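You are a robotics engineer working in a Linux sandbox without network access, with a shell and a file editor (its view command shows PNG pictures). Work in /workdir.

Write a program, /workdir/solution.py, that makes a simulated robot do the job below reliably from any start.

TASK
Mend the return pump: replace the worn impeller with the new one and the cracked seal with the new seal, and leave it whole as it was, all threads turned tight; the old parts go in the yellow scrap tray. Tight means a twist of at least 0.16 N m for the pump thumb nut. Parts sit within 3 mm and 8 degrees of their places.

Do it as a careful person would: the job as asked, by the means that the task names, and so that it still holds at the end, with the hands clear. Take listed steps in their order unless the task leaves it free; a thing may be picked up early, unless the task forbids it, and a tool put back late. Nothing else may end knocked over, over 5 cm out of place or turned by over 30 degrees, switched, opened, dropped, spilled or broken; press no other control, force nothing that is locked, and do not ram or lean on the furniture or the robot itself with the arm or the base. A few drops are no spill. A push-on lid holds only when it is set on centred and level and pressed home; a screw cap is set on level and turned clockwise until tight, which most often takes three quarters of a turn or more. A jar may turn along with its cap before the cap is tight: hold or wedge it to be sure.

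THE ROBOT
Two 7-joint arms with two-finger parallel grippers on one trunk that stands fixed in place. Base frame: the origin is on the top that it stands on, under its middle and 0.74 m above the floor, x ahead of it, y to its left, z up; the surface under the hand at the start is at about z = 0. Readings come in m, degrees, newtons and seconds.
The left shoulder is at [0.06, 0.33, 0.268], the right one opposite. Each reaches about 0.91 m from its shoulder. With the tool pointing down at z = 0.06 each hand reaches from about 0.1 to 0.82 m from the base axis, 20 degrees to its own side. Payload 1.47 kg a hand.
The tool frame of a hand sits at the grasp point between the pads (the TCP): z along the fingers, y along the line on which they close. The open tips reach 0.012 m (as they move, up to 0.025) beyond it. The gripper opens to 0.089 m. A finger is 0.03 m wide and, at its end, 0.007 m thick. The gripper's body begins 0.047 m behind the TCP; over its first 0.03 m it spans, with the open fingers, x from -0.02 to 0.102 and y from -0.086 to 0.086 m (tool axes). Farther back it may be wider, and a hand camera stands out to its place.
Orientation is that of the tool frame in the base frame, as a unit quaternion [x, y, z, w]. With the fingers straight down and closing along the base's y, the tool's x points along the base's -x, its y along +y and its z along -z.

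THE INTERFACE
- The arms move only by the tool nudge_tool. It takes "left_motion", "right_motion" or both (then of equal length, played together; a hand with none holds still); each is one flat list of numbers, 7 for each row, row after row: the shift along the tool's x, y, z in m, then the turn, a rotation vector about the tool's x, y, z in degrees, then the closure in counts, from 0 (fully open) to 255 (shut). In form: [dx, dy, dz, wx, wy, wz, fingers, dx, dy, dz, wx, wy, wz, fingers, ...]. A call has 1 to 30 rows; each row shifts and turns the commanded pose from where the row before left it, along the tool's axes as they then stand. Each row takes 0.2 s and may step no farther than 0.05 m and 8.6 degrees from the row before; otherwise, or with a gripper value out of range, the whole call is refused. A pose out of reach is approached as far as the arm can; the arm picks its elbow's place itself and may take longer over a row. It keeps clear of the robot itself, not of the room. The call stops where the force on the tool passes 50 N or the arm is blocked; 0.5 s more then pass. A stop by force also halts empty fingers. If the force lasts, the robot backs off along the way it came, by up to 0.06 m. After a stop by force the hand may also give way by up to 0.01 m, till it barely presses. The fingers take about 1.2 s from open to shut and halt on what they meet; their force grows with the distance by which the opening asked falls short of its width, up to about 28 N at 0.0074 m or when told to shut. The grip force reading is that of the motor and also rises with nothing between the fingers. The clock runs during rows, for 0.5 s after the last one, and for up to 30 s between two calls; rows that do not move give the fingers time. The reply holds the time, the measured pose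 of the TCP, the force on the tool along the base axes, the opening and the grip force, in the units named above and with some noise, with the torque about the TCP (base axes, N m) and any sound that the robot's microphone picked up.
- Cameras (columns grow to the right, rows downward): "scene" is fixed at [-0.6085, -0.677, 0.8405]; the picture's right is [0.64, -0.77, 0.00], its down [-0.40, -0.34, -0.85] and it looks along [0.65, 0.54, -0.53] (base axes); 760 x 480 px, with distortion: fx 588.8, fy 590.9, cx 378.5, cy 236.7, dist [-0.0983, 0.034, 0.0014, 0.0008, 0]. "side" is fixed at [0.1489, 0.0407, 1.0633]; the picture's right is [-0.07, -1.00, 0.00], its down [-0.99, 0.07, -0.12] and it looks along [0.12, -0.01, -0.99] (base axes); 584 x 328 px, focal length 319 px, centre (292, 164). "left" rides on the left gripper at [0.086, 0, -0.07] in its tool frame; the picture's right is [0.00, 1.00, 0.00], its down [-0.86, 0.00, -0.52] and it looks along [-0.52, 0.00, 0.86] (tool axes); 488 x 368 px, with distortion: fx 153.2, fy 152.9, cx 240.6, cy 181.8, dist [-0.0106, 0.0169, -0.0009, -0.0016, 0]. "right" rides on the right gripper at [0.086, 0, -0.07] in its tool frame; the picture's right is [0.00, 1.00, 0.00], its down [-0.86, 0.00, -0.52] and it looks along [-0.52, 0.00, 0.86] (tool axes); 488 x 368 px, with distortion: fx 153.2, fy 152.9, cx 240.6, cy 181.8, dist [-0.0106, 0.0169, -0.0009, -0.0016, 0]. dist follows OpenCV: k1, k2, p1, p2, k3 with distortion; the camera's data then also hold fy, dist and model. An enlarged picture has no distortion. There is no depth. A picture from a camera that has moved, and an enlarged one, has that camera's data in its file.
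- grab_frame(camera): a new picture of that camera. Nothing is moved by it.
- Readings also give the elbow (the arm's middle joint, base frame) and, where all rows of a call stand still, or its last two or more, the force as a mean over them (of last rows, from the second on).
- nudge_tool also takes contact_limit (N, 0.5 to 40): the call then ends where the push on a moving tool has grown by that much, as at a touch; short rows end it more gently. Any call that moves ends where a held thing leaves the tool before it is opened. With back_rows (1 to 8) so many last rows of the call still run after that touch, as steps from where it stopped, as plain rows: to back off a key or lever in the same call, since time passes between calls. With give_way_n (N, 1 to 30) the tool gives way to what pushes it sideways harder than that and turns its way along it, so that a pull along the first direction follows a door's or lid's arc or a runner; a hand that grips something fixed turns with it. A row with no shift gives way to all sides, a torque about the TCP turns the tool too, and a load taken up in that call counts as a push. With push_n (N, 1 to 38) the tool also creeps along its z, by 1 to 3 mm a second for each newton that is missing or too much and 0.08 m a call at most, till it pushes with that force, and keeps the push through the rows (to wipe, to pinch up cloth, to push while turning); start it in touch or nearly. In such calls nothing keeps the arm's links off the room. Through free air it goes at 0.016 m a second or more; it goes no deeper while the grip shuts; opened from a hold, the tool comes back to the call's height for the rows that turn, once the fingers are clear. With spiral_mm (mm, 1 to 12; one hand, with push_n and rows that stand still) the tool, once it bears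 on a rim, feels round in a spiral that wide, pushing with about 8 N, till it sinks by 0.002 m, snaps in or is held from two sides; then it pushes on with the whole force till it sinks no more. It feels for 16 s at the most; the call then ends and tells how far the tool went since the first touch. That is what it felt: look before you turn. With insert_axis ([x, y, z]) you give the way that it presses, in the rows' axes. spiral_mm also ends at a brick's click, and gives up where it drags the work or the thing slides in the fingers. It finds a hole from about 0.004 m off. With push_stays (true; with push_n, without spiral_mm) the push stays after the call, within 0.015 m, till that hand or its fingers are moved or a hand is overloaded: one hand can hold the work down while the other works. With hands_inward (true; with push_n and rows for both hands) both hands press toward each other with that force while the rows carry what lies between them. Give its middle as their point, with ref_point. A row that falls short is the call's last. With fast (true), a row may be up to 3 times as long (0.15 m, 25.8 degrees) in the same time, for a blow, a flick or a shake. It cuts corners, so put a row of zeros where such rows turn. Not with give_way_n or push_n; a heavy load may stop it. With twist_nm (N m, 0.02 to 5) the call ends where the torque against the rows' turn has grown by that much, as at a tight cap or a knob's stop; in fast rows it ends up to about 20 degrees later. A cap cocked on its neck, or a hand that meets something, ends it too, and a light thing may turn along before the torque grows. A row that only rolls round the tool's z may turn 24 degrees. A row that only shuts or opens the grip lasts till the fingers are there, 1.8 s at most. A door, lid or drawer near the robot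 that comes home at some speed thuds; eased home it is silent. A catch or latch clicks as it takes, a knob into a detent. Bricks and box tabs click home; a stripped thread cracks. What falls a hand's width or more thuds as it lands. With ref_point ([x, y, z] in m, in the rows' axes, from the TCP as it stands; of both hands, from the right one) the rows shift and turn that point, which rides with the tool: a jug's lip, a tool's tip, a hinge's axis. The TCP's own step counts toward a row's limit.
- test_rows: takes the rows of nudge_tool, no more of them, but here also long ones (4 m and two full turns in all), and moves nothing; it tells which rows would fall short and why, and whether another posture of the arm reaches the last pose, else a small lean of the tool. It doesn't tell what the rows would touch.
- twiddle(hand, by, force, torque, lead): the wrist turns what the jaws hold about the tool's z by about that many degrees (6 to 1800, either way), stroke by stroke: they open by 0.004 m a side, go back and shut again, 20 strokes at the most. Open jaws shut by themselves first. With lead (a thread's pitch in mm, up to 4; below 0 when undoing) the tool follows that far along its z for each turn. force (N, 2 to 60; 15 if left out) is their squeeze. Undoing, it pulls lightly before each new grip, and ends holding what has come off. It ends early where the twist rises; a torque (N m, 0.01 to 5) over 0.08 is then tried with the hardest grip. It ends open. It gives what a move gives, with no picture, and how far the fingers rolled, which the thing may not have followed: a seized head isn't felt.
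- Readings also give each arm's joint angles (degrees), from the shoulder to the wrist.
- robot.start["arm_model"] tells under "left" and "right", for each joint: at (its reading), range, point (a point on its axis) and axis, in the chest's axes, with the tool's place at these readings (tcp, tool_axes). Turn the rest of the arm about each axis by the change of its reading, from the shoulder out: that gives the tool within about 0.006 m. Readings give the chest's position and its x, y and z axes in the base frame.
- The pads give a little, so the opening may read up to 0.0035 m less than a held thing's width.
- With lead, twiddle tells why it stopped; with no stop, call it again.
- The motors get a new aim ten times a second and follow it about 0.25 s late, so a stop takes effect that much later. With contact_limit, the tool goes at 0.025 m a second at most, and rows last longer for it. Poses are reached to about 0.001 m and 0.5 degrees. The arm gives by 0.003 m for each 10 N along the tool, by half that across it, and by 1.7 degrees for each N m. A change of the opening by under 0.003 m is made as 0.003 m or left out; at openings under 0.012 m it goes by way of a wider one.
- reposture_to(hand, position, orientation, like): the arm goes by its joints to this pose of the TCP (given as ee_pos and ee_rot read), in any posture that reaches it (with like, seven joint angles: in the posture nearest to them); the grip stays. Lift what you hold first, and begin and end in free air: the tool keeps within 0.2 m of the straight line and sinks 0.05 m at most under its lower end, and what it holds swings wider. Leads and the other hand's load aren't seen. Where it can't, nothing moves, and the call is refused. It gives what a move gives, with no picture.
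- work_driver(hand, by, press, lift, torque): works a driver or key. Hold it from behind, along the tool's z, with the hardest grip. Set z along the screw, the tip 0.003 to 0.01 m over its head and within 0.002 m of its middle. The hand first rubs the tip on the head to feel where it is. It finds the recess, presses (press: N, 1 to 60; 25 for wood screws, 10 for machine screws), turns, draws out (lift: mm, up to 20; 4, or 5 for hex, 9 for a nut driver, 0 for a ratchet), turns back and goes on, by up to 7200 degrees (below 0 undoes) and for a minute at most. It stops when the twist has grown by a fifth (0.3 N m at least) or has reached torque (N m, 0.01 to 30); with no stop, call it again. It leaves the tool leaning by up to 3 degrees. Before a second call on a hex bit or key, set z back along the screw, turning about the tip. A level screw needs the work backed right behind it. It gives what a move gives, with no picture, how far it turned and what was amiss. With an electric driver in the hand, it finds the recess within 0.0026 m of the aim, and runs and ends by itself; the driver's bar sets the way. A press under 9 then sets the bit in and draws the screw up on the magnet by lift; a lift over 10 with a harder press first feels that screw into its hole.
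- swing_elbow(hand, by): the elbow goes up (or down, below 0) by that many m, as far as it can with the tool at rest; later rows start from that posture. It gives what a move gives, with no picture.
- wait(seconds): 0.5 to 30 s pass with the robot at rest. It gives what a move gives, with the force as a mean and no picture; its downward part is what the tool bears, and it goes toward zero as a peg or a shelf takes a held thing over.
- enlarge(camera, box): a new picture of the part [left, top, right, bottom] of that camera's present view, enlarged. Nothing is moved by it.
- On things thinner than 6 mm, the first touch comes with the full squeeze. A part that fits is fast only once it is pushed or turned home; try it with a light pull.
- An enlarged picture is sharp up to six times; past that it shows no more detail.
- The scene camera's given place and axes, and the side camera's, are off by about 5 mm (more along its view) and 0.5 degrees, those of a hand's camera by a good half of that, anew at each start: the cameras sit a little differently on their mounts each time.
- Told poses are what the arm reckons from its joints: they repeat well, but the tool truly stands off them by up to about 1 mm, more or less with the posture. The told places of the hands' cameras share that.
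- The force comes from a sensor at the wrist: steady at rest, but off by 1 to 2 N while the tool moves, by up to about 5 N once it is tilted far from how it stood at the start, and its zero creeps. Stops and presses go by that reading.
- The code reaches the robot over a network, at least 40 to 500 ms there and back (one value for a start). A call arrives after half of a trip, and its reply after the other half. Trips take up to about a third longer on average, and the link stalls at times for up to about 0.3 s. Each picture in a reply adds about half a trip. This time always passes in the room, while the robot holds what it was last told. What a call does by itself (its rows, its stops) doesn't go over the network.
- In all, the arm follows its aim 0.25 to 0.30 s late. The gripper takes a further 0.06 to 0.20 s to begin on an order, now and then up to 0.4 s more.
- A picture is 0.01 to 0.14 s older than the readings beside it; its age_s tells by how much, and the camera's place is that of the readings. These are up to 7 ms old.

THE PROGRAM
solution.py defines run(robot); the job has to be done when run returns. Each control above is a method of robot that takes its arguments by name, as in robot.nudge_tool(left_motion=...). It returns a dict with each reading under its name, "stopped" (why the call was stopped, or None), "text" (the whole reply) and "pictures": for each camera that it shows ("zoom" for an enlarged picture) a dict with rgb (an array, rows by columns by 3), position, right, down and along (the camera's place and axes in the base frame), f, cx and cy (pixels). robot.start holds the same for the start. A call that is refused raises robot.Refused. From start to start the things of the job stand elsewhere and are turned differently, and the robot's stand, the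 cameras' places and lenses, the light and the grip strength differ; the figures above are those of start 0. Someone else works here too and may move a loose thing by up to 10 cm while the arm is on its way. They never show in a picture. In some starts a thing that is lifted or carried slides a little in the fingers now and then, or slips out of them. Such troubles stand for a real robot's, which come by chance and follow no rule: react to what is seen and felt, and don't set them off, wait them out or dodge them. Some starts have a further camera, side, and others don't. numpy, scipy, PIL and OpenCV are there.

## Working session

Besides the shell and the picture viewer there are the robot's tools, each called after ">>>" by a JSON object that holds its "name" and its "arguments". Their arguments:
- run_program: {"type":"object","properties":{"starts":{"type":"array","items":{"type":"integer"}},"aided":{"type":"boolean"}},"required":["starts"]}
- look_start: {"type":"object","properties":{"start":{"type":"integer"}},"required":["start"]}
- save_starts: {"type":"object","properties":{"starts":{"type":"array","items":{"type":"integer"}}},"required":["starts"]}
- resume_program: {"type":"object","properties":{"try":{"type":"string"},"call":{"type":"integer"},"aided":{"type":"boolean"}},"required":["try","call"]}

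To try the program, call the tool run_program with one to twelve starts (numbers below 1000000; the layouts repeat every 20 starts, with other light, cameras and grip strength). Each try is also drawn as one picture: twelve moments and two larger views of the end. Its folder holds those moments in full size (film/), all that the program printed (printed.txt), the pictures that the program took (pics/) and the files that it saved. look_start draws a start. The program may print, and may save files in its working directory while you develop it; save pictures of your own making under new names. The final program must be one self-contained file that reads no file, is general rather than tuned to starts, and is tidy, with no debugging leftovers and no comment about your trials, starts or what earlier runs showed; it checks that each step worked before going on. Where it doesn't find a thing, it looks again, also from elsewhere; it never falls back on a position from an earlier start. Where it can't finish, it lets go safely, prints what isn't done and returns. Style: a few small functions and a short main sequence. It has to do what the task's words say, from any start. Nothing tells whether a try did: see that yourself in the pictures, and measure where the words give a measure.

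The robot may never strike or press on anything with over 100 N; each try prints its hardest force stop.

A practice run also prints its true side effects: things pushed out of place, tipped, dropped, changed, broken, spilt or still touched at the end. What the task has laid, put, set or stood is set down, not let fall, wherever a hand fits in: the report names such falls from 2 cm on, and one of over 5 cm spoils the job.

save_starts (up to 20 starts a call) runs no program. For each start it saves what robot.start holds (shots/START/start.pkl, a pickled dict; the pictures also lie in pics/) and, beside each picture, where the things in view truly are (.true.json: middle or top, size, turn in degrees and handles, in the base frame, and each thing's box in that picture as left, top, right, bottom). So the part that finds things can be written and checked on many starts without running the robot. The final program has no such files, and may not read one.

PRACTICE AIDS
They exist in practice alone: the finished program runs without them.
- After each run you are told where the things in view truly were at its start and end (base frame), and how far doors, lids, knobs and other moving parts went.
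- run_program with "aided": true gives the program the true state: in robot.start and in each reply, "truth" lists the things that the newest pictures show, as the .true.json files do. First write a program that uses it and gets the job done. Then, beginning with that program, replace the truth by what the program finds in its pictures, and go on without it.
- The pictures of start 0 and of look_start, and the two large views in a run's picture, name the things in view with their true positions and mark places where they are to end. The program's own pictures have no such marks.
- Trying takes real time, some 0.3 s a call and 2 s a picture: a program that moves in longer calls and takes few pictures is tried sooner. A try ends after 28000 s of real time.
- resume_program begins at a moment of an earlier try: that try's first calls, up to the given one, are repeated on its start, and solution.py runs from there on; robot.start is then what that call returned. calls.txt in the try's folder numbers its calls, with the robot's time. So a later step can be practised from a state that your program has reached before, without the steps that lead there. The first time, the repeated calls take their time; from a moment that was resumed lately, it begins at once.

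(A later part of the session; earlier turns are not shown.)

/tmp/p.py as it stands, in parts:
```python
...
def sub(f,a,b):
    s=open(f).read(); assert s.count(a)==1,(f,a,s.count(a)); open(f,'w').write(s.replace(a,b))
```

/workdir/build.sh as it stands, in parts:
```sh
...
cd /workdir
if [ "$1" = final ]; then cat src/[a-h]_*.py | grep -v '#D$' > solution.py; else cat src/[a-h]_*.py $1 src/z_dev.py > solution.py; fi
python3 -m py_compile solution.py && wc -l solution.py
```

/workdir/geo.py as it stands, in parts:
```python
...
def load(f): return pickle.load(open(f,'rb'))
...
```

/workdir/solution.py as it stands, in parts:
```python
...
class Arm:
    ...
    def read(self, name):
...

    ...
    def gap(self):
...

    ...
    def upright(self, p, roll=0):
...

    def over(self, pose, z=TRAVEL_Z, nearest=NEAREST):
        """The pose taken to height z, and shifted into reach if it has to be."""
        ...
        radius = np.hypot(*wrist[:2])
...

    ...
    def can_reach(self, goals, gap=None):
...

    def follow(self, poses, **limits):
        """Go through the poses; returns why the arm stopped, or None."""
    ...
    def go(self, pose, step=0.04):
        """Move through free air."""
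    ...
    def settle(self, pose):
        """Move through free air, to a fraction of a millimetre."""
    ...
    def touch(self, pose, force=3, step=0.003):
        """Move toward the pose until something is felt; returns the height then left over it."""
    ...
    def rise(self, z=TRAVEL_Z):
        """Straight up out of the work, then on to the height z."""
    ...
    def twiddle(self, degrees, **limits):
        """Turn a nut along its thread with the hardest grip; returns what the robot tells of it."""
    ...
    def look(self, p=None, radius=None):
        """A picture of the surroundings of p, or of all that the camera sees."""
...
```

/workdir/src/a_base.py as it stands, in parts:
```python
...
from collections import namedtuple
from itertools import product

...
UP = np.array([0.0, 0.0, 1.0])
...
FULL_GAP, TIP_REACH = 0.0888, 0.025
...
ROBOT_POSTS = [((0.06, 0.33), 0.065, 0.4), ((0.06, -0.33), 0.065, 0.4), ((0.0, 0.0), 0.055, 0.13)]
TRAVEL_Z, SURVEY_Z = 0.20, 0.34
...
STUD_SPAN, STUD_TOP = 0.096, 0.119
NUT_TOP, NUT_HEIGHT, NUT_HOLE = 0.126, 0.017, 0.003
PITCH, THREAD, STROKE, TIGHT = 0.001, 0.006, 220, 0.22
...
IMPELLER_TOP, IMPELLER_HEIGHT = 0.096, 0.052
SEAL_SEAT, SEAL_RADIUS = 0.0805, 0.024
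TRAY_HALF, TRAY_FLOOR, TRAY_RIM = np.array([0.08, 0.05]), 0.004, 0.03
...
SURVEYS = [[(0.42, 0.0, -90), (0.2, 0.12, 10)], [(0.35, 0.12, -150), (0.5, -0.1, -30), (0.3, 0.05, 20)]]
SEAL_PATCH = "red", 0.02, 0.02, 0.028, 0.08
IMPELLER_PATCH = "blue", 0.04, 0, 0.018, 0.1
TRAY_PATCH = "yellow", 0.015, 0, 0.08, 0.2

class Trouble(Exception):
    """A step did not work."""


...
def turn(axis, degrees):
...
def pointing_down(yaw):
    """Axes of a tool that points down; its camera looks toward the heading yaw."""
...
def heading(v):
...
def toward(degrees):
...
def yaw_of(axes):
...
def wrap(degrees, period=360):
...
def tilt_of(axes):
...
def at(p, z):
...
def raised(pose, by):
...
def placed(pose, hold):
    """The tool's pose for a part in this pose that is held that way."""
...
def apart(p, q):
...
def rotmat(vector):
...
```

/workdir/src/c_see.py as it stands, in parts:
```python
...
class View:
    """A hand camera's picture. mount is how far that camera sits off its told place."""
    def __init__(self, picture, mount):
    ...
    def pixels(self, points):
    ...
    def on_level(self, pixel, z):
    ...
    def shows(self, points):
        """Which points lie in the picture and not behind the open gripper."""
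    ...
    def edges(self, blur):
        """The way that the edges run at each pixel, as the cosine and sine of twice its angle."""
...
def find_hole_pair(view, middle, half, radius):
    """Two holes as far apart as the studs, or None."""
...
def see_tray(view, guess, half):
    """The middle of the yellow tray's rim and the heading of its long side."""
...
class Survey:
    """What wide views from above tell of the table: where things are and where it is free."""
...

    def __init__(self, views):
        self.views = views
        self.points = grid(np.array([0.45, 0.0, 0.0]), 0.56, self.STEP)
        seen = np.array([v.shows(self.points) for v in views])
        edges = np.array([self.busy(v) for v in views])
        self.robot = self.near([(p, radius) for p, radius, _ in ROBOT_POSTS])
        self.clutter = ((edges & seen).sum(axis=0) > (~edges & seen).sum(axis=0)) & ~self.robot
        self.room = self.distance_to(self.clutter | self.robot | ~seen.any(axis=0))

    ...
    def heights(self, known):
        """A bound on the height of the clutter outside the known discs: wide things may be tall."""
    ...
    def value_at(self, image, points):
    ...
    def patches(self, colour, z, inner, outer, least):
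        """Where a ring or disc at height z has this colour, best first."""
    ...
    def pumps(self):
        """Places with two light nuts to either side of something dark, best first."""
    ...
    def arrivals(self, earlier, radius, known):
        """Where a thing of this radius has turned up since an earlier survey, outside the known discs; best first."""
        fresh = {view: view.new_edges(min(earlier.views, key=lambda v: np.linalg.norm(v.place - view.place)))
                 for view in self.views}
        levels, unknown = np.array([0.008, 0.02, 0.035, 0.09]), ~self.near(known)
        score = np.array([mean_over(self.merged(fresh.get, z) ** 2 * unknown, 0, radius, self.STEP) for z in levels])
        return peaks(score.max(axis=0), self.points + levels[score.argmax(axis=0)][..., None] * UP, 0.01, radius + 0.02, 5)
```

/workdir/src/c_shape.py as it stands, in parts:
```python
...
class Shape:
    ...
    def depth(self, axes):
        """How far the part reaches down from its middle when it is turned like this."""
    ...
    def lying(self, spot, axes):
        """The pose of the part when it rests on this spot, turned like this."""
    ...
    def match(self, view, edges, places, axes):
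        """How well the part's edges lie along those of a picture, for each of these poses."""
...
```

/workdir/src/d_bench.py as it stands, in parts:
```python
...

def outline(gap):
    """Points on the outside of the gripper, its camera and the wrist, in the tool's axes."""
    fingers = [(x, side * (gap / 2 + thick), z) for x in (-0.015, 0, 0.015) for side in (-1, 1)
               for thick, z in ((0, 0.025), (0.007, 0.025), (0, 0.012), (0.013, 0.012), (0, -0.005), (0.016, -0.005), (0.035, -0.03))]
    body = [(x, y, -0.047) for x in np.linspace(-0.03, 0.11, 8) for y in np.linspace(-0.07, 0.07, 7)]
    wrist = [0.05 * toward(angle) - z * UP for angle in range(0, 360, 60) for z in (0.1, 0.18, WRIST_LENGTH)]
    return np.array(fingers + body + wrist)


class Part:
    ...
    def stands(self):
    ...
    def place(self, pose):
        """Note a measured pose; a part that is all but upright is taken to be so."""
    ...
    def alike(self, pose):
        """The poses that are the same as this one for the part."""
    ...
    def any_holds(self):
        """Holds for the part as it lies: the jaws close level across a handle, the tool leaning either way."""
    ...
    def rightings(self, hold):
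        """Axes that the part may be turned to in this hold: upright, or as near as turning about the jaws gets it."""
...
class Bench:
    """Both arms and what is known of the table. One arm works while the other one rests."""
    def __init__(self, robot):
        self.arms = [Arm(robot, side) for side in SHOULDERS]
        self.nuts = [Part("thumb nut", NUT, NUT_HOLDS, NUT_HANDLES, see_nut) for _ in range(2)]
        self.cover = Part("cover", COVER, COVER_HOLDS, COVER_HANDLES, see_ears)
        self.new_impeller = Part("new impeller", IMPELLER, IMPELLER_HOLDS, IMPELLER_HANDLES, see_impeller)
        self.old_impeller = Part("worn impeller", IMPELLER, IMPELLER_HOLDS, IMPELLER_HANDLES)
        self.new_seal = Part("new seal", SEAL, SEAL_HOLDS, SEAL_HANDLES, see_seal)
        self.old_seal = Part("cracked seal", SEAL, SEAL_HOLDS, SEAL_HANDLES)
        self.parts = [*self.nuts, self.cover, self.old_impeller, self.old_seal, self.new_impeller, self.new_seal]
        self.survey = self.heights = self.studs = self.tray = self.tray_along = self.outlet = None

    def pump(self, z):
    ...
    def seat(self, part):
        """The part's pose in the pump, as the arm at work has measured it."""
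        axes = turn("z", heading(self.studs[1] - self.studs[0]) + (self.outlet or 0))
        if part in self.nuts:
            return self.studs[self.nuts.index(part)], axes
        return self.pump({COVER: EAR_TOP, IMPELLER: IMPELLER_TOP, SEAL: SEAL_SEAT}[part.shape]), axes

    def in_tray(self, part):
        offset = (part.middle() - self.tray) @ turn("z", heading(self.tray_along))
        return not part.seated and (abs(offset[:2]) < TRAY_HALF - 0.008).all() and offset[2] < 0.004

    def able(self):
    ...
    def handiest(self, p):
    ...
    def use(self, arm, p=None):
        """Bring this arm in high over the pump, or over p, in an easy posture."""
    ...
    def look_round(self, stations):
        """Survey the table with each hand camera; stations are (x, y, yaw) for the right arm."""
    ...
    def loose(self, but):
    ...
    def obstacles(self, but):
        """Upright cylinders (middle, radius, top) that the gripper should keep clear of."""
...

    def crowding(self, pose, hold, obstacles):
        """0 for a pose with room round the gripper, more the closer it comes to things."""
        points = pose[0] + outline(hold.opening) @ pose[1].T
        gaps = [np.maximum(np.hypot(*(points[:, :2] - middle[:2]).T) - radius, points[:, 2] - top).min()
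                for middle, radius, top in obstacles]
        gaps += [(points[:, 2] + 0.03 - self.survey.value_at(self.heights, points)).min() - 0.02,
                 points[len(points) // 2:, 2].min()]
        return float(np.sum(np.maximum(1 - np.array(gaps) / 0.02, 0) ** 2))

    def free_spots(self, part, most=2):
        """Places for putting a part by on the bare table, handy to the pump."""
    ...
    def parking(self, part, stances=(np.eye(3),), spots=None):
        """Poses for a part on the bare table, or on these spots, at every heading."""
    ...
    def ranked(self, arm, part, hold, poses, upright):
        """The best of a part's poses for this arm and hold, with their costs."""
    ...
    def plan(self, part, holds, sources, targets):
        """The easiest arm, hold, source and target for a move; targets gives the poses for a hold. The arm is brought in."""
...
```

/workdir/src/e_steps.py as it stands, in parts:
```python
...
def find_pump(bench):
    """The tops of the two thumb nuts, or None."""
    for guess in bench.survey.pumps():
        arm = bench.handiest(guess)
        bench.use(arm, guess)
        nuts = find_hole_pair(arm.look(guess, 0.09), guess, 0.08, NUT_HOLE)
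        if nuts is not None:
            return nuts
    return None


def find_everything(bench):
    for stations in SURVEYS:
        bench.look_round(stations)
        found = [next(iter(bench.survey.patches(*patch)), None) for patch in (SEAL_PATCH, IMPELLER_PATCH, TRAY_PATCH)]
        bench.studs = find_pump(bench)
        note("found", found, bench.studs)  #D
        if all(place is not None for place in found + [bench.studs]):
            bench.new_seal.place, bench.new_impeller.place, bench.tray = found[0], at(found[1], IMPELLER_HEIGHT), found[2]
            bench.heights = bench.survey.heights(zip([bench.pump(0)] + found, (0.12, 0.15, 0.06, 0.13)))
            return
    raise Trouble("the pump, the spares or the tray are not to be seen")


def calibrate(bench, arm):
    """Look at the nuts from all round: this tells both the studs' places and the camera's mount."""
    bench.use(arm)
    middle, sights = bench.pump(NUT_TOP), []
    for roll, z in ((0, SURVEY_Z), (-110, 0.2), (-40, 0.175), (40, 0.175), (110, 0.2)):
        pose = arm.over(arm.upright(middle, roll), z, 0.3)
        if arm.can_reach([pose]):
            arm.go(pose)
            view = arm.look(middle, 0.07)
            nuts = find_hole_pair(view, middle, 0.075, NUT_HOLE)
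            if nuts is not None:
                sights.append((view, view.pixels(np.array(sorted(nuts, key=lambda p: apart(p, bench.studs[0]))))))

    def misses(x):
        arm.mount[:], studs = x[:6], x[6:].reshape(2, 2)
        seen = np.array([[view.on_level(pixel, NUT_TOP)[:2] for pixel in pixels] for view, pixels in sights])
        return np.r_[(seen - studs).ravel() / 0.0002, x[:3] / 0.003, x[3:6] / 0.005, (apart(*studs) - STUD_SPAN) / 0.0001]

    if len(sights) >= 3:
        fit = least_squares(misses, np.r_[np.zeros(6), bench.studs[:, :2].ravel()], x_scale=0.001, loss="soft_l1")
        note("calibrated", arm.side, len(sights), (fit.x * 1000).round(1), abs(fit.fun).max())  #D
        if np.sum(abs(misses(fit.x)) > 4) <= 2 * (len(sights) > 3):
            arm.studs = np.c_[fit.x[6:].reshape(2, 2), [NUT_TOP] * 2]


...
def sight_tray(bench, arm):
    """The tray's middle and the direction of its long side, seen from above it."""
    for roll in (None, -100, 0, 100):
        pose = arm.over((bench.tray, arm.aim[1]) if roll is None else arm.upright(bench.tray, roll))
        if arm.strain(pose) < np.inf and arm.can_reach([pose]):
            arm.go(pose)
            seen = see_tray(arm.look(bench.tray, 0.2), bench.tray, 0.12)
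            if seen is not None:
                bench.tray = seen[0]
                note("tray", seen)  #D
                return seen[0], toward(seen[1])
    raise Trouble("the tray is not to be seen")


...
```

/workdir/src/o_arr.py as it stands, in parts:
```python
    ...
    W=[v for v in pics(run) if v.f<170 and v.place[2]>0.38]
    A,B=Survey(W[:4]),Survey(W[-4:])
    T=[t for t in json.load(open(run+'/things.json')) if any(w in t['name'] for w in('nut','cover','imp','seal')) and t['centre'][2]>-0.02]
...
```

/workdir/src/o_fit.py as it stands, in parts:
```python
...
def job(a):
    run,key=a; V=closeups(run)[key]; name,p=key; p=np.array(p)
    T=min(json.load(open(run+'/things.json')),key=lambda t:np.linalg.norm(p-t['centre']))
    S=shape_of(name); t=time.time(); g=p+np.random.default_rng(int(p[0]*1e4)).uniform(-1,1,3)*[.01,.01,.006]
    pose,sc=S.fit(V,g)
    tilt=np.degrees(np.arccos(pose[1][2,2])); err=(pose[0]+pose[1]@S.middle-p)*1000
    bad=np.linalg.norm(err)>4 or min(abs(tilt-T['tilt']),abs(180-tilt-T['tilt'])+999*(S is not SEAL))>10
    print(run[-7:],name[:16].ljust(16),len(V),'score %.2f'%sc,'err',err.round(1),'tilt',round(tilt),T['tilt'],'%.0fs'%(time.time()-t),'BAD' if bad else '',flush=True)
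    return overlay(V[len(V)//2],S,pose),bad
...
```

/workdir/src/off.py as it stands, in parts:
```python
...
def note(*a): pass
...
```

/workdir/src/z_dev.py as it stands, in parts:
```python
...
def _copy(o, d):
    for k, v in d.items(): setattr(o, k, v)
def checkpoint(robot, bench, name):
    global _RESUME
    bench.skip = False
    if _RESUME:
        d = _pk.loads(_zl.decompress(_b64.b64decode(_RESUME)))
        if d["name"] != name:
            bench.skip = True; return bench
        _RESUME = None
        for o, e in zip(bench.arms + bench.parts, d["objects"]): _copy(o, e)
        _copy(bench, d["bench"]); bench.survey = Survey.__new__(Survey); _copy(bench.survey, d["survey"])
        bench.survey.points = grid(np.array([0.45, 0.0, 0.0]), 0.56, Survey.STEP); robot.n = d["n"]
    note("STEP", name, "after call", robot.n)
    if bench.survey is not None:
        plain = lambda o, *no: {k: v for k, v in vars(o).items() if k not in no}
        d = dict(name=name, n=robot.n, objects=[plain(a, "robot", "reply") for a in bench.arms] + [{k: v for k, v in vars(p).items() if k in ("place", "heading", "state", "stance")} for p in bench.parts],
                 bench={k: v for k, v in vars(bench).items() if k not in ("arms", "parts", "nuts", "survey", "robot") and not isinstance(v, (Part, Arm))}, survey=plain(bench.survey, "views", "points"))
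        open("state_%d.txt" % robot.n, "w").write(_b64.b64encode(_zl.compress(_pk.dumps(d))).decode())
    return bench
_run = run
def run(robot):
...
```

```bash
cd /workdir; cat > src/e_find.py <<'E'


# ---------------------------------------------------------------- finding things

def find_pump(bench):
    """The tops of the two thumb nuts, or None."""
    for guess in bench.survey.pumps():
        arm = bench.use(bench.handiest(guess), guess)
        nuts = find_hole_pair(arm.look(guess, 0.09), guess, 0.08, NUT_HOLE)
        if nuts is not None:
            return nuts
    return None


def find_everything(bench):
    for stations in SURVEYS:
        bench.survey = bench.look_round(stations)
        found = [next(iter(bench.survey.patches(*patch)), None) for patch in (SEAL_PATCH, IMPELLER_PATCH, TRAY_PATCH)]
        bench.studs = find_pump(bench)
        note("found", found, bench.studs)  #D
        if all(place is not None for place in found + [bench.studs]):
            bench.new_seal.pose, bench.new_impeller.pose = (found[0], np.eye(3)), (at(found[1], IMPELLER_HEIGHT), np.eye(3))
            bench.tray, bench.tray_along = found[2], found[2] - bench.pump(0)
            bench.heights = bench.survey.heights(zip([bench.pump(0)] + found, (0.12, 0.15, 0.06, 0.13)))
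            return
    raise Trouble("the pump, the spares or the tray are not to be seen")


def calibrate(bench, arm):
    """Look at the nuts from all round: this tells the studs' places and the camera's mount. Returns the views."""
    bench.use(arm)
    middle, sights = bench.pump(NUT_TOP), []
    for roll, z in ((0, SURVEY_Z), (-110, 0.2), (-40, 0.175), (40, 0.175), (110, 0.2)):
        pose = arm.over(arm.upright(middle, roll), z, 0.3)
        if arm.can_reach([pose]):
            arm.go(pose)
            view = arm.look(middle, 0.07)
            nuts = find_hole_pair(view, middle, 0.075, NUT_HOLE)
            if nuts is not None:
                sights.append((view, view.pixels(np.array(sorted(nuts, key=lambda p: apart(p, bench.studs[0]))))))

    def misses(x):
        arm.mount[:], studs = x[:6], x[6:].reshape(2, 2)
        seen = np.array([view.on_level(pixels, NUT_TOP)[:, :2] for view, pixels in sights])
        return np.r_[(seen - studs).ravel() / 0.0002, x[:3] / 0.003, x[3:6] / 0.005, (apart(*studs) - STUD_SPAN) / 0.0001]

    if len(sights) >= 3:
        fit = least_squares(misses, np.r_[np.zeros(6), bench.studs[:, :2].ravel()], x_scale=0.001, loss="soft_l1")
        note("calibrated", arm.side, len(sights), (fit.x * 1000).round(1), abs(fit.fun).max().round(1))  #D
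        if np.sum(abs(misses(fit.x)) > 4) <= 2 * (len(sights) > 3):
            arm.studs = bench.studs = np.c_[fit.x[6:].reshape(2, 2), [NUT_TOP] * 2]
            return [view for view, _ in sights]
    arm.mount[:] = 0
    return []


def get_ready(bench):
    find_everything(bench)
    views = [view for arm in bench.arms for view in calibrate(bench, arm)]
    if not views:
        raise Trouble("the pump cannot be measured")
    origin, axes = bench.seat(bench.cover)
    sides = sum(COVER.match(v, v.edges(2), np.array([origin] * 2), axes @ turn("z", [[0], [180]])) for v in views)
    note("outlet", sides / len(views), heading(axes[:, 0]))  #D
    bench.cover_turn += 180 * int(np.argmax(sides))
    for part in (*bench.nuts, bench.cover, bench.old_impeller, bench.old_seal):
        part.pose, part.seated = bench.seat(part), True


def look_at_tray(bench):
    arm = bench.use(bench.handiest(bench.tray), bench.tray)
    for roll, z in ((0, SURVEY_Z), (-120, 0.26), (120, 0.26)):
        pose = arm.over(arm.upright(bench.tray, roll), z, 0.36)
        if arm.can_reach([pose]):
            arm.go(pose)
            seen = see_tray(arm.look(bench.tray, 0.2), bench.tray, 0.12)
            note("tray", seen)  #D
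            if seen is not None:
                bench.tray, along = seen[0], toward(seen[1])
                bench.tray_along = along if along @ bench.tray_along > 0 else -along
                return
    raise Trouble("the tray is not to be seen")


def sight(bench, arm, part, reaches=(0.03, 0.13)):
    """Look for an upright part where it was, then farther round; notes its pose and tells how far that changed."""
    (before, axes), part.lost = part.pose, True
    for half in reaches:
        seen = part.see(arm.look(before, half + part.shape.radius), before, half)
        if seen is not None and seen.ndim == 2:
            axes, seen = turn("z", wrap(heading(seen[1] - seen[0]) - heading(axes[:, 0]), 180)) @ axes, seen.mean(axis=0)
        note("sight", part.name, half, None if seen is None else ((seen - before) * 1000).round(1))  #D
        if seen is not None and (apart(seen, before) < 0.015 or all(apart(seen, p) > r for p, r, _ in bench.obstacles(part))):
            part.place((seen, axes))
            return apart(seen, before)
    raise Trouble(f"the {part.name} is not to be seen where it was")


def look_closely(bench, part, guess):
    """Fit a part's shape to pictures from all round a place; returns how well it fits, and the pose."""
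    arm, views = bench.use(bench.handiest(guess), guess), []
    arm.fingers(FULL_GAP)
    poses = [arm.over(arm.upright(guess, roll), max(TRAVEL_Z, guess[2] + 0.11), 0.3) for roll in (0, -60, -120, 60, 120)]
    tight = min(bench.headroom(pose, FULL_GAP) for pose in poses) < 0.03
    for pose in (poses[2], poses[0], poses[4]):
        pose = arm.over(pose, 0.3, 0.3) if tight else pose
        if arm.can_reach([pose]):
            arm.go(pose)
            views.append(arm.look(guess, part.shape.radius + 0.04))
    views = [view for view in views if view.shows(guess)]
    pose, score = part.shape.fit(views, guess) if views else (None, 0)
    note("fit", part.name, "guess", guess.round(3), len(views), "score %.2f" % score, pose and ((pose[0] + pose[1] @ part.shape.middle).round(3), round(tilt_of(pose[1]))))  #D
    return score, pose


def locate(bench, part):
    """Find a lost part, however it lies: where it should be, else wherever something new has turned up."""
    score, pose = look_closely(bench, part, part.middle())
    if score < CLEAR_FIT:
        known = [(p, radius + 0.012) for p, radius, _ in ROBOT_POSTS + bench.loose(part)]
        guesses = bench.look_round(bench.survey.stations).arrivals(bench.survey, min(part.shape.radius + 0.003, 0.04), known)
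        for guess in guesses[:3] + [bench.pump(0.125 if bench.cover.seated else 0.095)]:
            if score < CLEAR_FIT:
                score, pose = max((score, pose), look_closely(bench, part, guess), key=lambda fit: fit[0])
    if score < FAIR_FIT:
        raise Trouble(f"the {part.name} is nowhere to be seen")
    part.place(pose)
    offset = pose[0] - bench.seat(part)[0]
    part.seated = part.seated and part.stands() and np.hypot(*offset[:2]) < 0.0035 and abs(offset[2]) < 0.009
E
cat > src/f_steps.py <<'E'


# ---------------------------------------------------------------- handling

def holds(arm, hold):
    return arm.gap() > 0.002 and abs(arm.gap() - hold.width) < 0.0065


def check_hold(arm, part, hold):
    if not holds(arm, hold):
        part.lost = True
        raise Trouble(f"the {part.name} is not in the fingers")


def reach_down(arm, part, pose):
    """Bring the open fingers down round a part; at a flat ring, down to what it lies on."""
    part.tried.append(pose)
    arm.settle(raised(pose, 0.018))
    extra = 0.003 * (part.shape is SEAL)
    if arm.touch(raised(pose, -extra), 4) > 0.003 + extra:
        part.lost = not part.seated
        raise Trouble(f"something is in the way of the fingers at the {part.name}")


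def reach_for(arm, part, hold, pose):
    arm.fingers(hold.opening)
    arm.go(arm.over(pose))
    arm.go(raised(pose, 0.045), 0.03)
    if arm.touch(raised(pose, 0.02), 4, 0.005) > 0.003:
        part.lost = not part.seated
        raise Trouble(f"something is in the way over the {part.name}")
    reach_down(arm, part, pose)


def grip(arm, part, hold, gap=0):
    arm.fingers(gap)
    check_hold(arm, part, hold)


def lift(arm, part, hold):
    part.lost = True
    arm.go(raised(arm.aim, 0.012), 0.004)
    check_hold(arm, part, hold)
    arm.load, part.pose, part.seated, part.tried = (part, hold), None, False, []
    arm.go(raised(arm.aim, 0.035), 0.012)
    arm.rise()
    check_hold(arm, part, hold)


def pick_up(arm, part, hold, pose):
    reach_for(arm, part, hold, pose)
    grip(arm, part, hold)
    lift(arm, part, hold)


def carry(arm, pose, height):
    """Bring the hand with its load to this height over a pose."""
    arm.go(arm.over(pose), 0.025)
    arm.go(raised(pose, height), 0.02)
    check_hold(arm, *arm.load)


def release(arm, target):
    """Open the fingers on a part that should now have this pose."""
    (part, hold), arm.load = arm.load, None
    part.pose, part.lost = target, True
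    arm.fingers(hold.opening)


def withdraw(arm):
    arm.go(raised(arm.aim, 0.02), 0.01)
    arm.rise()


def set_down(arm, target):
    """Lower the load until it rests in this pose, and let go."""
    pose = placed(target, arm.load[1])
    carry(arm, pose, 0.025)
    left = arm.touch(raised(pose, -0.01)) - 0.01
    note("set down", round(left, 4))  #D
    if not -0.008 < left < 0.015:
        raise Trouble(f"there is no bare place for the {arm.load[0].name}")
    release(arm, target)
    withdraw(arm)


def stand_up(bench, part):
    """See to it that a loose part stands upright at a known place, and neither on the pump nor in the tray."""
    for _ in range(6):
        if part.lost:
            locate(bench, part)
        if part.stands() and part.middle()[2] - part.shape.depth(part.pose[1]) < 0.03 and not bench.in_tray(part):
            return
        spots = bench.free_spots(part, 3)
        arm, hold, source, target = bench.plan(part, list(part.any_holds()), [part.pose],
                                               lambda hold: bench.parking(part, part.rightings(hold), spots))
        pick_up(arm, part, hold, placed(source, hold))
        set_down(arm, target)
    raise Trouble(f"the {part.name} does not stand up")


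def take_loose(bench, part, targets):
    """Pick a part up from the table so that it can go on to one of the targets; returns arm, hold and target."""
    for _ in range(4):
        stand_up(bench, part)
        arm, hold, source, target = bench.plan(part, part.holds, part.alike(part.pose), lambda _: targets)
        spin = part.pose[1].T @ source[1]
        arm.fingers(hold.opening)
        arm.go(arm.over(placed(source, hold)))
        if sight(bench, arm, part) < 0.015:
            arm.go(raised(placed((part.pose[0], part.pose[1] @ spin), hold), 0.05))
            if sight(bench, arm, part) < 0.01:
                reach_down(arm, part, placed((part.pose[0], part.pose[1] @ spin), hold))
                grip(arm, part, hold)
                lift(arm, part, hold)
                return arm, hold, target
    raise Trouble(f"the {part.name} does not stay in one place")


def held_offset(arm):
    """How far the load is seen to sit off the place that its hold gives it, or None."""
    (tcp, axes), (part, hold) = arm.pose(), arm.load
    expected = tcp - axes @ hold.axes.T @ hold.tcp
    seen = part.see(arm.look(expected, part.shape.radius + 0.012), expected, 0.012)
    note("held", part.name, None if seen is None else ((seen.reshape(-1, 3).mean(axis=0) - expected) * 1000).round(1))  #D
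    return None if seen is None else seen - expected


def feel_home(arm, pose, force):
    """Lower the load into its seat, feeling round for that if it bears on the rim."""
    left = arm.touch(raised(pose, -0.004)) - 0.004
    note("home", arm.load[0].name, round(left, 4))  #D
    if left > 0.0025:
        arm.follow([arm.aim] * 3, push_n=force, spiral_mm=5, insert_axis=(arm.aim[1].T @ -UP).tolist())
        left = arm.touch(raised((at(arm.aim[0], pose[0][2]), pose[1]), -0.004)) - 0.004
        note("home after spiral", round(left, 4))  #D
    check_hold(arm, *arm.load)
    if left > 0.0025:
        raise Trouble(f"the {arm.load[0].name} does not go home")


def get_rid_of_load(bench, arm):
    """Put a held part by on the table, or failing that on whatever is under it."""
    part, hold = arm.load
    try:
        check_hold(arm, part, hold)
        arm.rise()
        spots = bench.parking(part, [np.eye(3), arm.aim[1] @ hold.axes.T], bench.free_spots(part, 3))
        for _, spot in bench.ranked(arm, part, hold, spots, True):
            if arm.can_reach([arm.over(placed(spot, hold)), placed(spot, hold)]):
                return set_down(arm, spot)
    except Trouble as trouble:
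        print("Trouble:", trouble)
    if holds(arm, hold):
        arm.touch((at(arm.aim[0], TIP_REACH), arm.aim[1]), 4, 0.005)
    return release(arm, part.shape.lying(at(arm.aim[0], 0), np.eye(3)))


def back_off(bench):
    """After a mishap: set down what is still held, open the fingers and come up clear of the work."""
    for arm in bench.arms:
        if arm.load:
            get_rid_of_load(bench, arm)
        if not arm.resting:
            arm.fingers(arm.gap() + 0.007 * (arm.gap_asked < 0.008))
            arm.rise()


# ---------------------------------------------------------------- threads

def roll(arm, degrees, **limits):
    """Turn the hand about its fingers; returns why it stopped, or None."""
    p, axes = arm.aim
    return arm.follow([(p, axes @ turn("z", a)) for a in np.linspace(0, degrees, 11)[1:]], **limits)


def next_stroke(arm, hold, pose, turned):
    """Let go of a nut and turn back to the pose, following the nut along its thread."""
    arm.fingers(hold.opening)
    back = np.sign(turned) * ((np.sign(turned) * (yaw_of(arm.aim[1]) - yaw_of(pose[1])) - 45) % 360 - 315)
    roll(arm, back)
    arm.settle(raised(pose, -np.clip(turned / 360 * PITCH, -THREAD, THREAD)))


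def run_nut_up(arm, nut, hold, pose):
    """Undo a nut stroke by stroke, until it follows a light pull."""
    for turned in -STROKE * np.arange(1, 16):
        grip(arm, nut, hold)
        roll(arm, -STROKE)
        if turned < -THREAD / PITCH * 360 and arm.touch(raised(arm.aim, 0.008), 6) > -0.002:
            return
        next_stroke(arm, hold, pose, turned)
    raise Trouble("a thumb nut does not come off")


def run_nut_down(arm, nut, hold, pose):
    """Run a nut most of the way down in quick strokes, then tighten it with a feel for the twist."""
    quick = True
    for turned in STROKE * np.arange(1, 18):
        grip(arm, nut, hold)
        if quick:
            quick = not roll(arm, STROKE, twist_nm=TIGHT / 2) and turned + STROKE < 1800
        elif "torque asked" in arm.twiddle(STROKE, torque=TIGHT):
            return arm.fingers(hold.opening)
        next_stroke(arm, hold, pose, turned)
    raise Trouble("a thumb nut does not come tight")


# ---------------------------------------------------------------- taking apart

def remove_nut(bench, nut):
    if nut.lost:
        locate(bench, nut)
    if nut.seated:
        arm, hold, _, spot = bench.plan(nut, nut.holds, nut.alike(bench.seat(nut)), lambda _: bench.parking(nut))
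        pose = arm.upright(bench.seat(nut)[0] + hold.tcp, STROKE / 2)
        reach_for(arm, nut, hold, pose)
        run_nut_up(arm, nut, hold, pose)
        lift(arm, nut, hold)
        set_down(arm, spot)
        sight(bench, arm, nut)
    stand_up(bench, nut)


def remove_cover(bench, cover):
    if cover.lost:
        locate(bench, cover)
    if cover.seated:
        arm, hold, _, spot = bench.plan(cover, cover.holds, [bench.seat(cover)], lambda _: bench.parking(cover))
        pick_up(arm, cover, hold, placed(bench.seat(cover), hold))
        set_down(arm, spot)
        sight(bench, arm, cover)
    stand_up(bench, cover)


def seat_poses(bench, part):
    """The poses that a part may have in the pump; for a seal, those that leave the fingers clear of the studs."""
    origin, axes = bench.seat(part)
    if part.shape is SEAL:
        return [(origin, axes @ turn("z", side + spin)) for side in (90, -90) for spin in (0, 15, -15, 30, -30)]
    return part.alike((origin, axes))


def tray_poses(bench, part, hold):
    """Poses for an old part at its end of the tray, with the fingers inside the walls."""
    spot = at(bench.tray, TRAY_FLOOR) + bench.tray_along * (-0.038 if part.shape is SEAL else 0.035)
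    leans = [np.eye(3)] + [rotmat(np.radians(lean) * toward(way)) for lean in (12, 24) for way in range(0, 360, 90)]
    fingers = hold.tcp + outline(hold.opening)[:FINGER_POINTS] @ hold.axes.T
    return [(origin, axes) for origin, axes in bench.parking(part, [lean @ part.pose[1] for lean in leans], [spot])
            if all(p[2] > TRAY_RIM + 0.004 or bench.over_tray(p) for p in origin + fingers @ axes.T)]


def pull_seal(arm, seal, hold, seat):
    """The spigot leaves the fingers little of the ring's wall: lay it beside its seat and take it deeper."""
    reach_for(arm, seal, hold, placed(seat, hold))
    grip(arm, seal, hold, 0.007)
    seal.lost, aside = True, placed((seat[0] + 0.012 * seat[1][:, 0], seat[1]), hold)
    arm.go(raised(arm.aim, 0.007), 0.004)
    arm.go(raised(aside, 0.008), 0.006)
    arm.touch(aside)
    arm.fingers(hold.opening)
    arm.touch(raised(aside, -0.005))
    grip(arm, seal, hold)
    lift(arm, seal, hold)


def scrap(bench, part):
    for _ in range(4):
        look_at_tray(bench)
        if part.lost:
            locate(bench, part)
        if bench.in_tray(part):
            return
        holds, sources = (part.holds, seat_poses(bench, part)) if part.seated else (list(part.any_holds()), [part.pose])
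        arm, hold, source, target = bench.plan(part, holds, sources, lambda hold: tray_poses(bench, part, hold))
        if part.seated and part.shape is SEAL:
            pull_seal(arm, part, hold, (bench.seat(part)[0], source[1]))
        else:
            origin = bench.seat(part)[0] + 0.0015 * UP if part.seated else source[0]
            pick_up(arm, part, hold, placed((origin, source[1]), hold))
        set_down(arm, target)
    raise Trouble(f"the {part.name} does not stay in the tray")


# ---------------------------------------------------------------- putting together

def check_seated(bench, arm, part, slack):
    part.pose = bench.seat(part)
    if sight(bench, arm, part, [0.008]) > slack:
        part.lost = True
        raise Trouble(f"the {part.name} is not down in its place")
    part.seated = True


def fit_seal(bench, seal):
    arm, hold, target = take_loose(bench, seal, seat_poses(bench, seal))
    seat = bench.seat(seal)[0]
    pose = placed((seat, target[1] @ turn("y", -3)), hold)
    carry(arm, pose, 0.02)
    offset = held_offset(arm)
    if offset is not None:
        pose = pose[0] - at(offset, 0), pose[1]
    arm.settle(raised(pose, 0.009))
    left = arm.touch(raised(pose, -0.004))
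    note("seal touch", round(left - 0.004, 4))  #D
    release(arm, bench.seat(seal))
    arm.go(raised(arm.aim, 0.025), 0.01)
    arm.fingers(2 * SEAL_RADIUS - 0.007)
    press = seat + (0.0025 + TIP_REACH) * UP, pointing_down(yaw_of(pose[1]))
    arm.settle(raised(press, 0.012))
    left = arm.touch(raised(press, -0.008), 10, 0.002) - 0.008
    note("seal press", round(left, 4))  #D
    arm.go(raised(press, 0.06))
    if left > 0.0015:
        raise Trouble("the new seal does not go home")
    check_seated(bench, arm, seal, 0.002)


def fit_impeller(bench, impeller):
    arm, hold, target = take_loose(bench, impeller, seat_poses(bench, impeller))
    pose = placed((bench.seat(impeller)[0], target[1]), hold)
    carry(arm, pose, 0.055)
    held_offset(arm)  #D
    arm.settle(raised(pose, 0.045))
    feel_home(arm, pose, 10)
    release(arm, bench.seat(impeller))
    withdraw(arm)
    check_seated(bench, arm, impeller, 0.002)


def fit_cover(bench, cover):
    arm, hold, _ = take_loose(bench, cover, [bench.seat(cover)])
    pose = placed(bench.seat(cover), hold)
    carry(arm, pose, 0.05)
    ears = held_offset(arm)
    if ears is not None:
        twist = wrap(heading(ears[1] - ears[0]) - heading((arm.pose()[1] @ hold.axes.T)[:, 0]), 180)
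        pose = pose[0] - at(ears.mean(axis=0), 0), turn("z", -twist) @ pose[1]
        note("twist", round(twist, 1))  #D
    arm.settle(raised(pose, 0.042))
    feel_home(arm, pose, 10)
    release(arm, bench.seat(cover))
    cover.seated, cover.lost = True, False
    withdraw(arm)


def fit_nut(bench, nut):
    remove_nut(bench, nut)
    arm, hold, _ = take_loose(bench, nut, seat_poses(bench, nut))
    pose = arm.upright(bench.seat(nut)[0] + hold.tcp + THREAD * UP, -STROKE / 2)
    carry(arm, pose, 0.02)
    held_offset(arm)  #D
    arm.settle(raised(pose, 0.01))
    feel_home(arm, pose, 8)
    arm.load, nut.pose, nut.seated, nut.lost = None, bench.seat(nut), True, False
    run_nut_down(arm, nut, hold, pose)
    withdraw(arm)
    check_seated(bench, arm, nut, 0.0013)


# ---------------------------------------------------------------- the job

def steps(bench):
    first, second = bench.nuts
    return [("find the pump and the spares", lambda bench, _: get_ready(bench), None),
            ("undo the first nut", remove_nut, first),
            ("undo the second nut", remove_nut, second),
            ("take the cover off", remove_cover, bench.cover),
            ("scrap the worn impeller", scrap, bench.old_impeller),
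            ("scrap the cracked seal", scrap, bench.old_seal),
            ("fit the new seal", fit_seal, bench.new_seal),
            ("fit the new impeller", fit_impeller, bench.new_impeller),
            ("fit the cover", fit_cover, bench.cover),
            ("tighten the first nut", fit_nut, first),
            ("tighten the second nut", fit_nut, second)]


def attempt(action, *args):
    """Whether the action went through."""
    try:
        action(*args)
    except Trouble as trouble:
        print("Trouble:", trouble)
        note("TROUBLE", trouble)  #D
        return False
    return True


def run(robot):
    bench = Bench(robot)
    todo, tries = steps(bench), 0
    todo = checkpoint(robot, bench, todo)  #D
    while todo and tries < MOST_TRIES:
        if attempt(todo[0][1], bench, todo[0][2]):
            todo, tries = todo[1:], 0
        else:
            tries += 1
            attempt(back_off, bench)
        checkpoint(robot, bench, todo)  #D
    attempt(bench.rest)
    print("Not done: " + ", ".join(step[0] for step in todo) if todo else "The pump is mended.")
E
rm src/e_steps.py
cat > /tmp/e.py <<'E'
exec(open('/tmp/p.py').read())
sub('src/c_see.py','''    def __init__(self, views):
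        self.views = views
''','''    def __init__(self, views, stations):
        self.views, self.stations = views, stations
''')
sub('src/c_see.py','0.008, 0.02, 0.035, 0.09]','0.008, 0.02, 0.035]')
sub('src/o_arr.py','Survey(W[:4]),Survey(W[-4:])','Survey(W[:4],0),Survey(W[-4:],0)')
sub('src/d_bench.py','self.tray_along = self.outlet = None','self.tray_along = None\n        self.cover_turn = 0')
sub('src/d_bench.py','(self.outlet or 0)','self.cover_turn')
sub('src/d_bench.py','''    def in_tray(self, part):
        offset = (part.middle() - self.tray) @ turn("z", heading(self.tray_along))
        return not part.seated and (abs(offset[:2]) < TRAY_HALF - 0.008).all() and offset[2] < 0.004
''','''    def over_tray(self, p):
        return (abs((p - self.tray) @ turn("z", heading(self.tray_along)))[:2] < TRAY_HALF - 0.007).all()

    def in_tray(self, part):
        return self.over_tray(part.middle()) and part.middle()[2] - part.shape.depth(part.pose[1]) < 0.016
''')
sub('src/d_bench.py','''    def crowding(self, pose, hold, obstacles):''','''    def headroom(self, pose, gap):
        """How far the gripper stays over the tall things on the table."""
        points = pose[0] + outline(gap) @ pose[1].T
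        return (points[:, 2] - self.survey.value_at(self.heights, points)).min()

    def crowding(self, pose, hold, obstacles):''')
sub('src/d_bench.py','''        gaps += [(points[:, 2] + 0.03 - self.survey.value_at(self.heights, points)).min() - 0.02,
                 points[len(points) // 2:, 2].min()]
''','''        gaps += [self.headroom(pose, hold.opening) + 0.01, points[FINGER_POINTS:, 2].min()]
''')
sub('src/d_bench.py','''def outline(gap):
    """Points on the outside of the gripper, its camera and the wrist, in the tool's axes."""''','''FINGER_POINTS = 42


@cache
def outline(gap):
    """Points on the outside of the fingers, then of the gripper's body and the wrist, in the tool's axes."""''')
sub('src/a_base.py','from itertools import product','from functools import cache\nfrom itertools import product')
sub('src/a_base.py','''

class Trouble''','''CLEAR_FIT, FAIR_FIT, MOST_TRIES = 0.48, 0.36, 5


class Trouble''')
s=open('src/z_dev.py').read()
a=s.index('def checkpoint'); b=s.index('_run = run')
s=s[:a]+'''def checkpoint(robot, bench, todo):
    global _RESUME
    if _RESUME:
        d = _pk.loads(_zl.decompress(_b64.b64decode(_RESUME))); _RESUME = None
        todo = todo[[t[0] for t in todo].index(d["name"]):]
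        for o, e in zip(bench.arms + bench.parts, d["objects"]): _copy(o, e)
        _copy(bench, d["bench"]); views = []
        for png, e in d["views"]:
            v = View(dict(e, rgb=cv2.imdecode(png, 1)), bench.arms[e["arm"]].mount); views.append(v)
        bench.survey = Survey(views, d["stations"]); robot.n = d["n"]
    if not todo: return todo
    note("STEP", todo[0][0], "after call", robot.n)
    if bench.survey is not None:
        plain = lambda o, *no: {k: v for k, v in vars(o).items() if k not in no}
        d = dict(name=todo[0][0], n=robot.n, objects=[plain(a, "robot", "reply", "load") for a in bench.arms] + [{k: v for k, v in vars(p).items() if k in ("pose", "seated", "lost", "tried")} for p in bench.parts],
                 bench={k: v for k, v in vars(bench).items() if k not in ("arms", "parts", "nuts", "survey", "robot") and not isinstance(v, (Part, Arm))}, stations=bench.survey.stations,
                 views=[(cv2.imencode(".jpg", v.rgb.astype(np.uint8), [1, 95])[1], dict(f=v.f, cx=v.centre[0], cy=v.centre[1], position=v.place, right=v.axes[:, 0], down=v.axes[:, 1], along=v.axes[:, 2], arm=int(v.mount is bench.arms[1].mount))) for v in bench.survey.views])
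        open("state_%d.txt" % robot.n, "w").write(_b64.b64encode(_zl.compress(_pk.dumps(d))).decode())
    return todo
'''+s[b:]
open('src/z_dev.py','w').write(s)
E
python3 /tmp/e.py; ./build.sh; python3 -m pyflakes solution.py 2>&1 | head; python3 -c "
exec(open('src/off.py').read()); print(turn('z',[[0],[180]]).shape)"
```

```text
1459 solution.py
python3.13: No module named pyflakes
(2, 3, 3)
```

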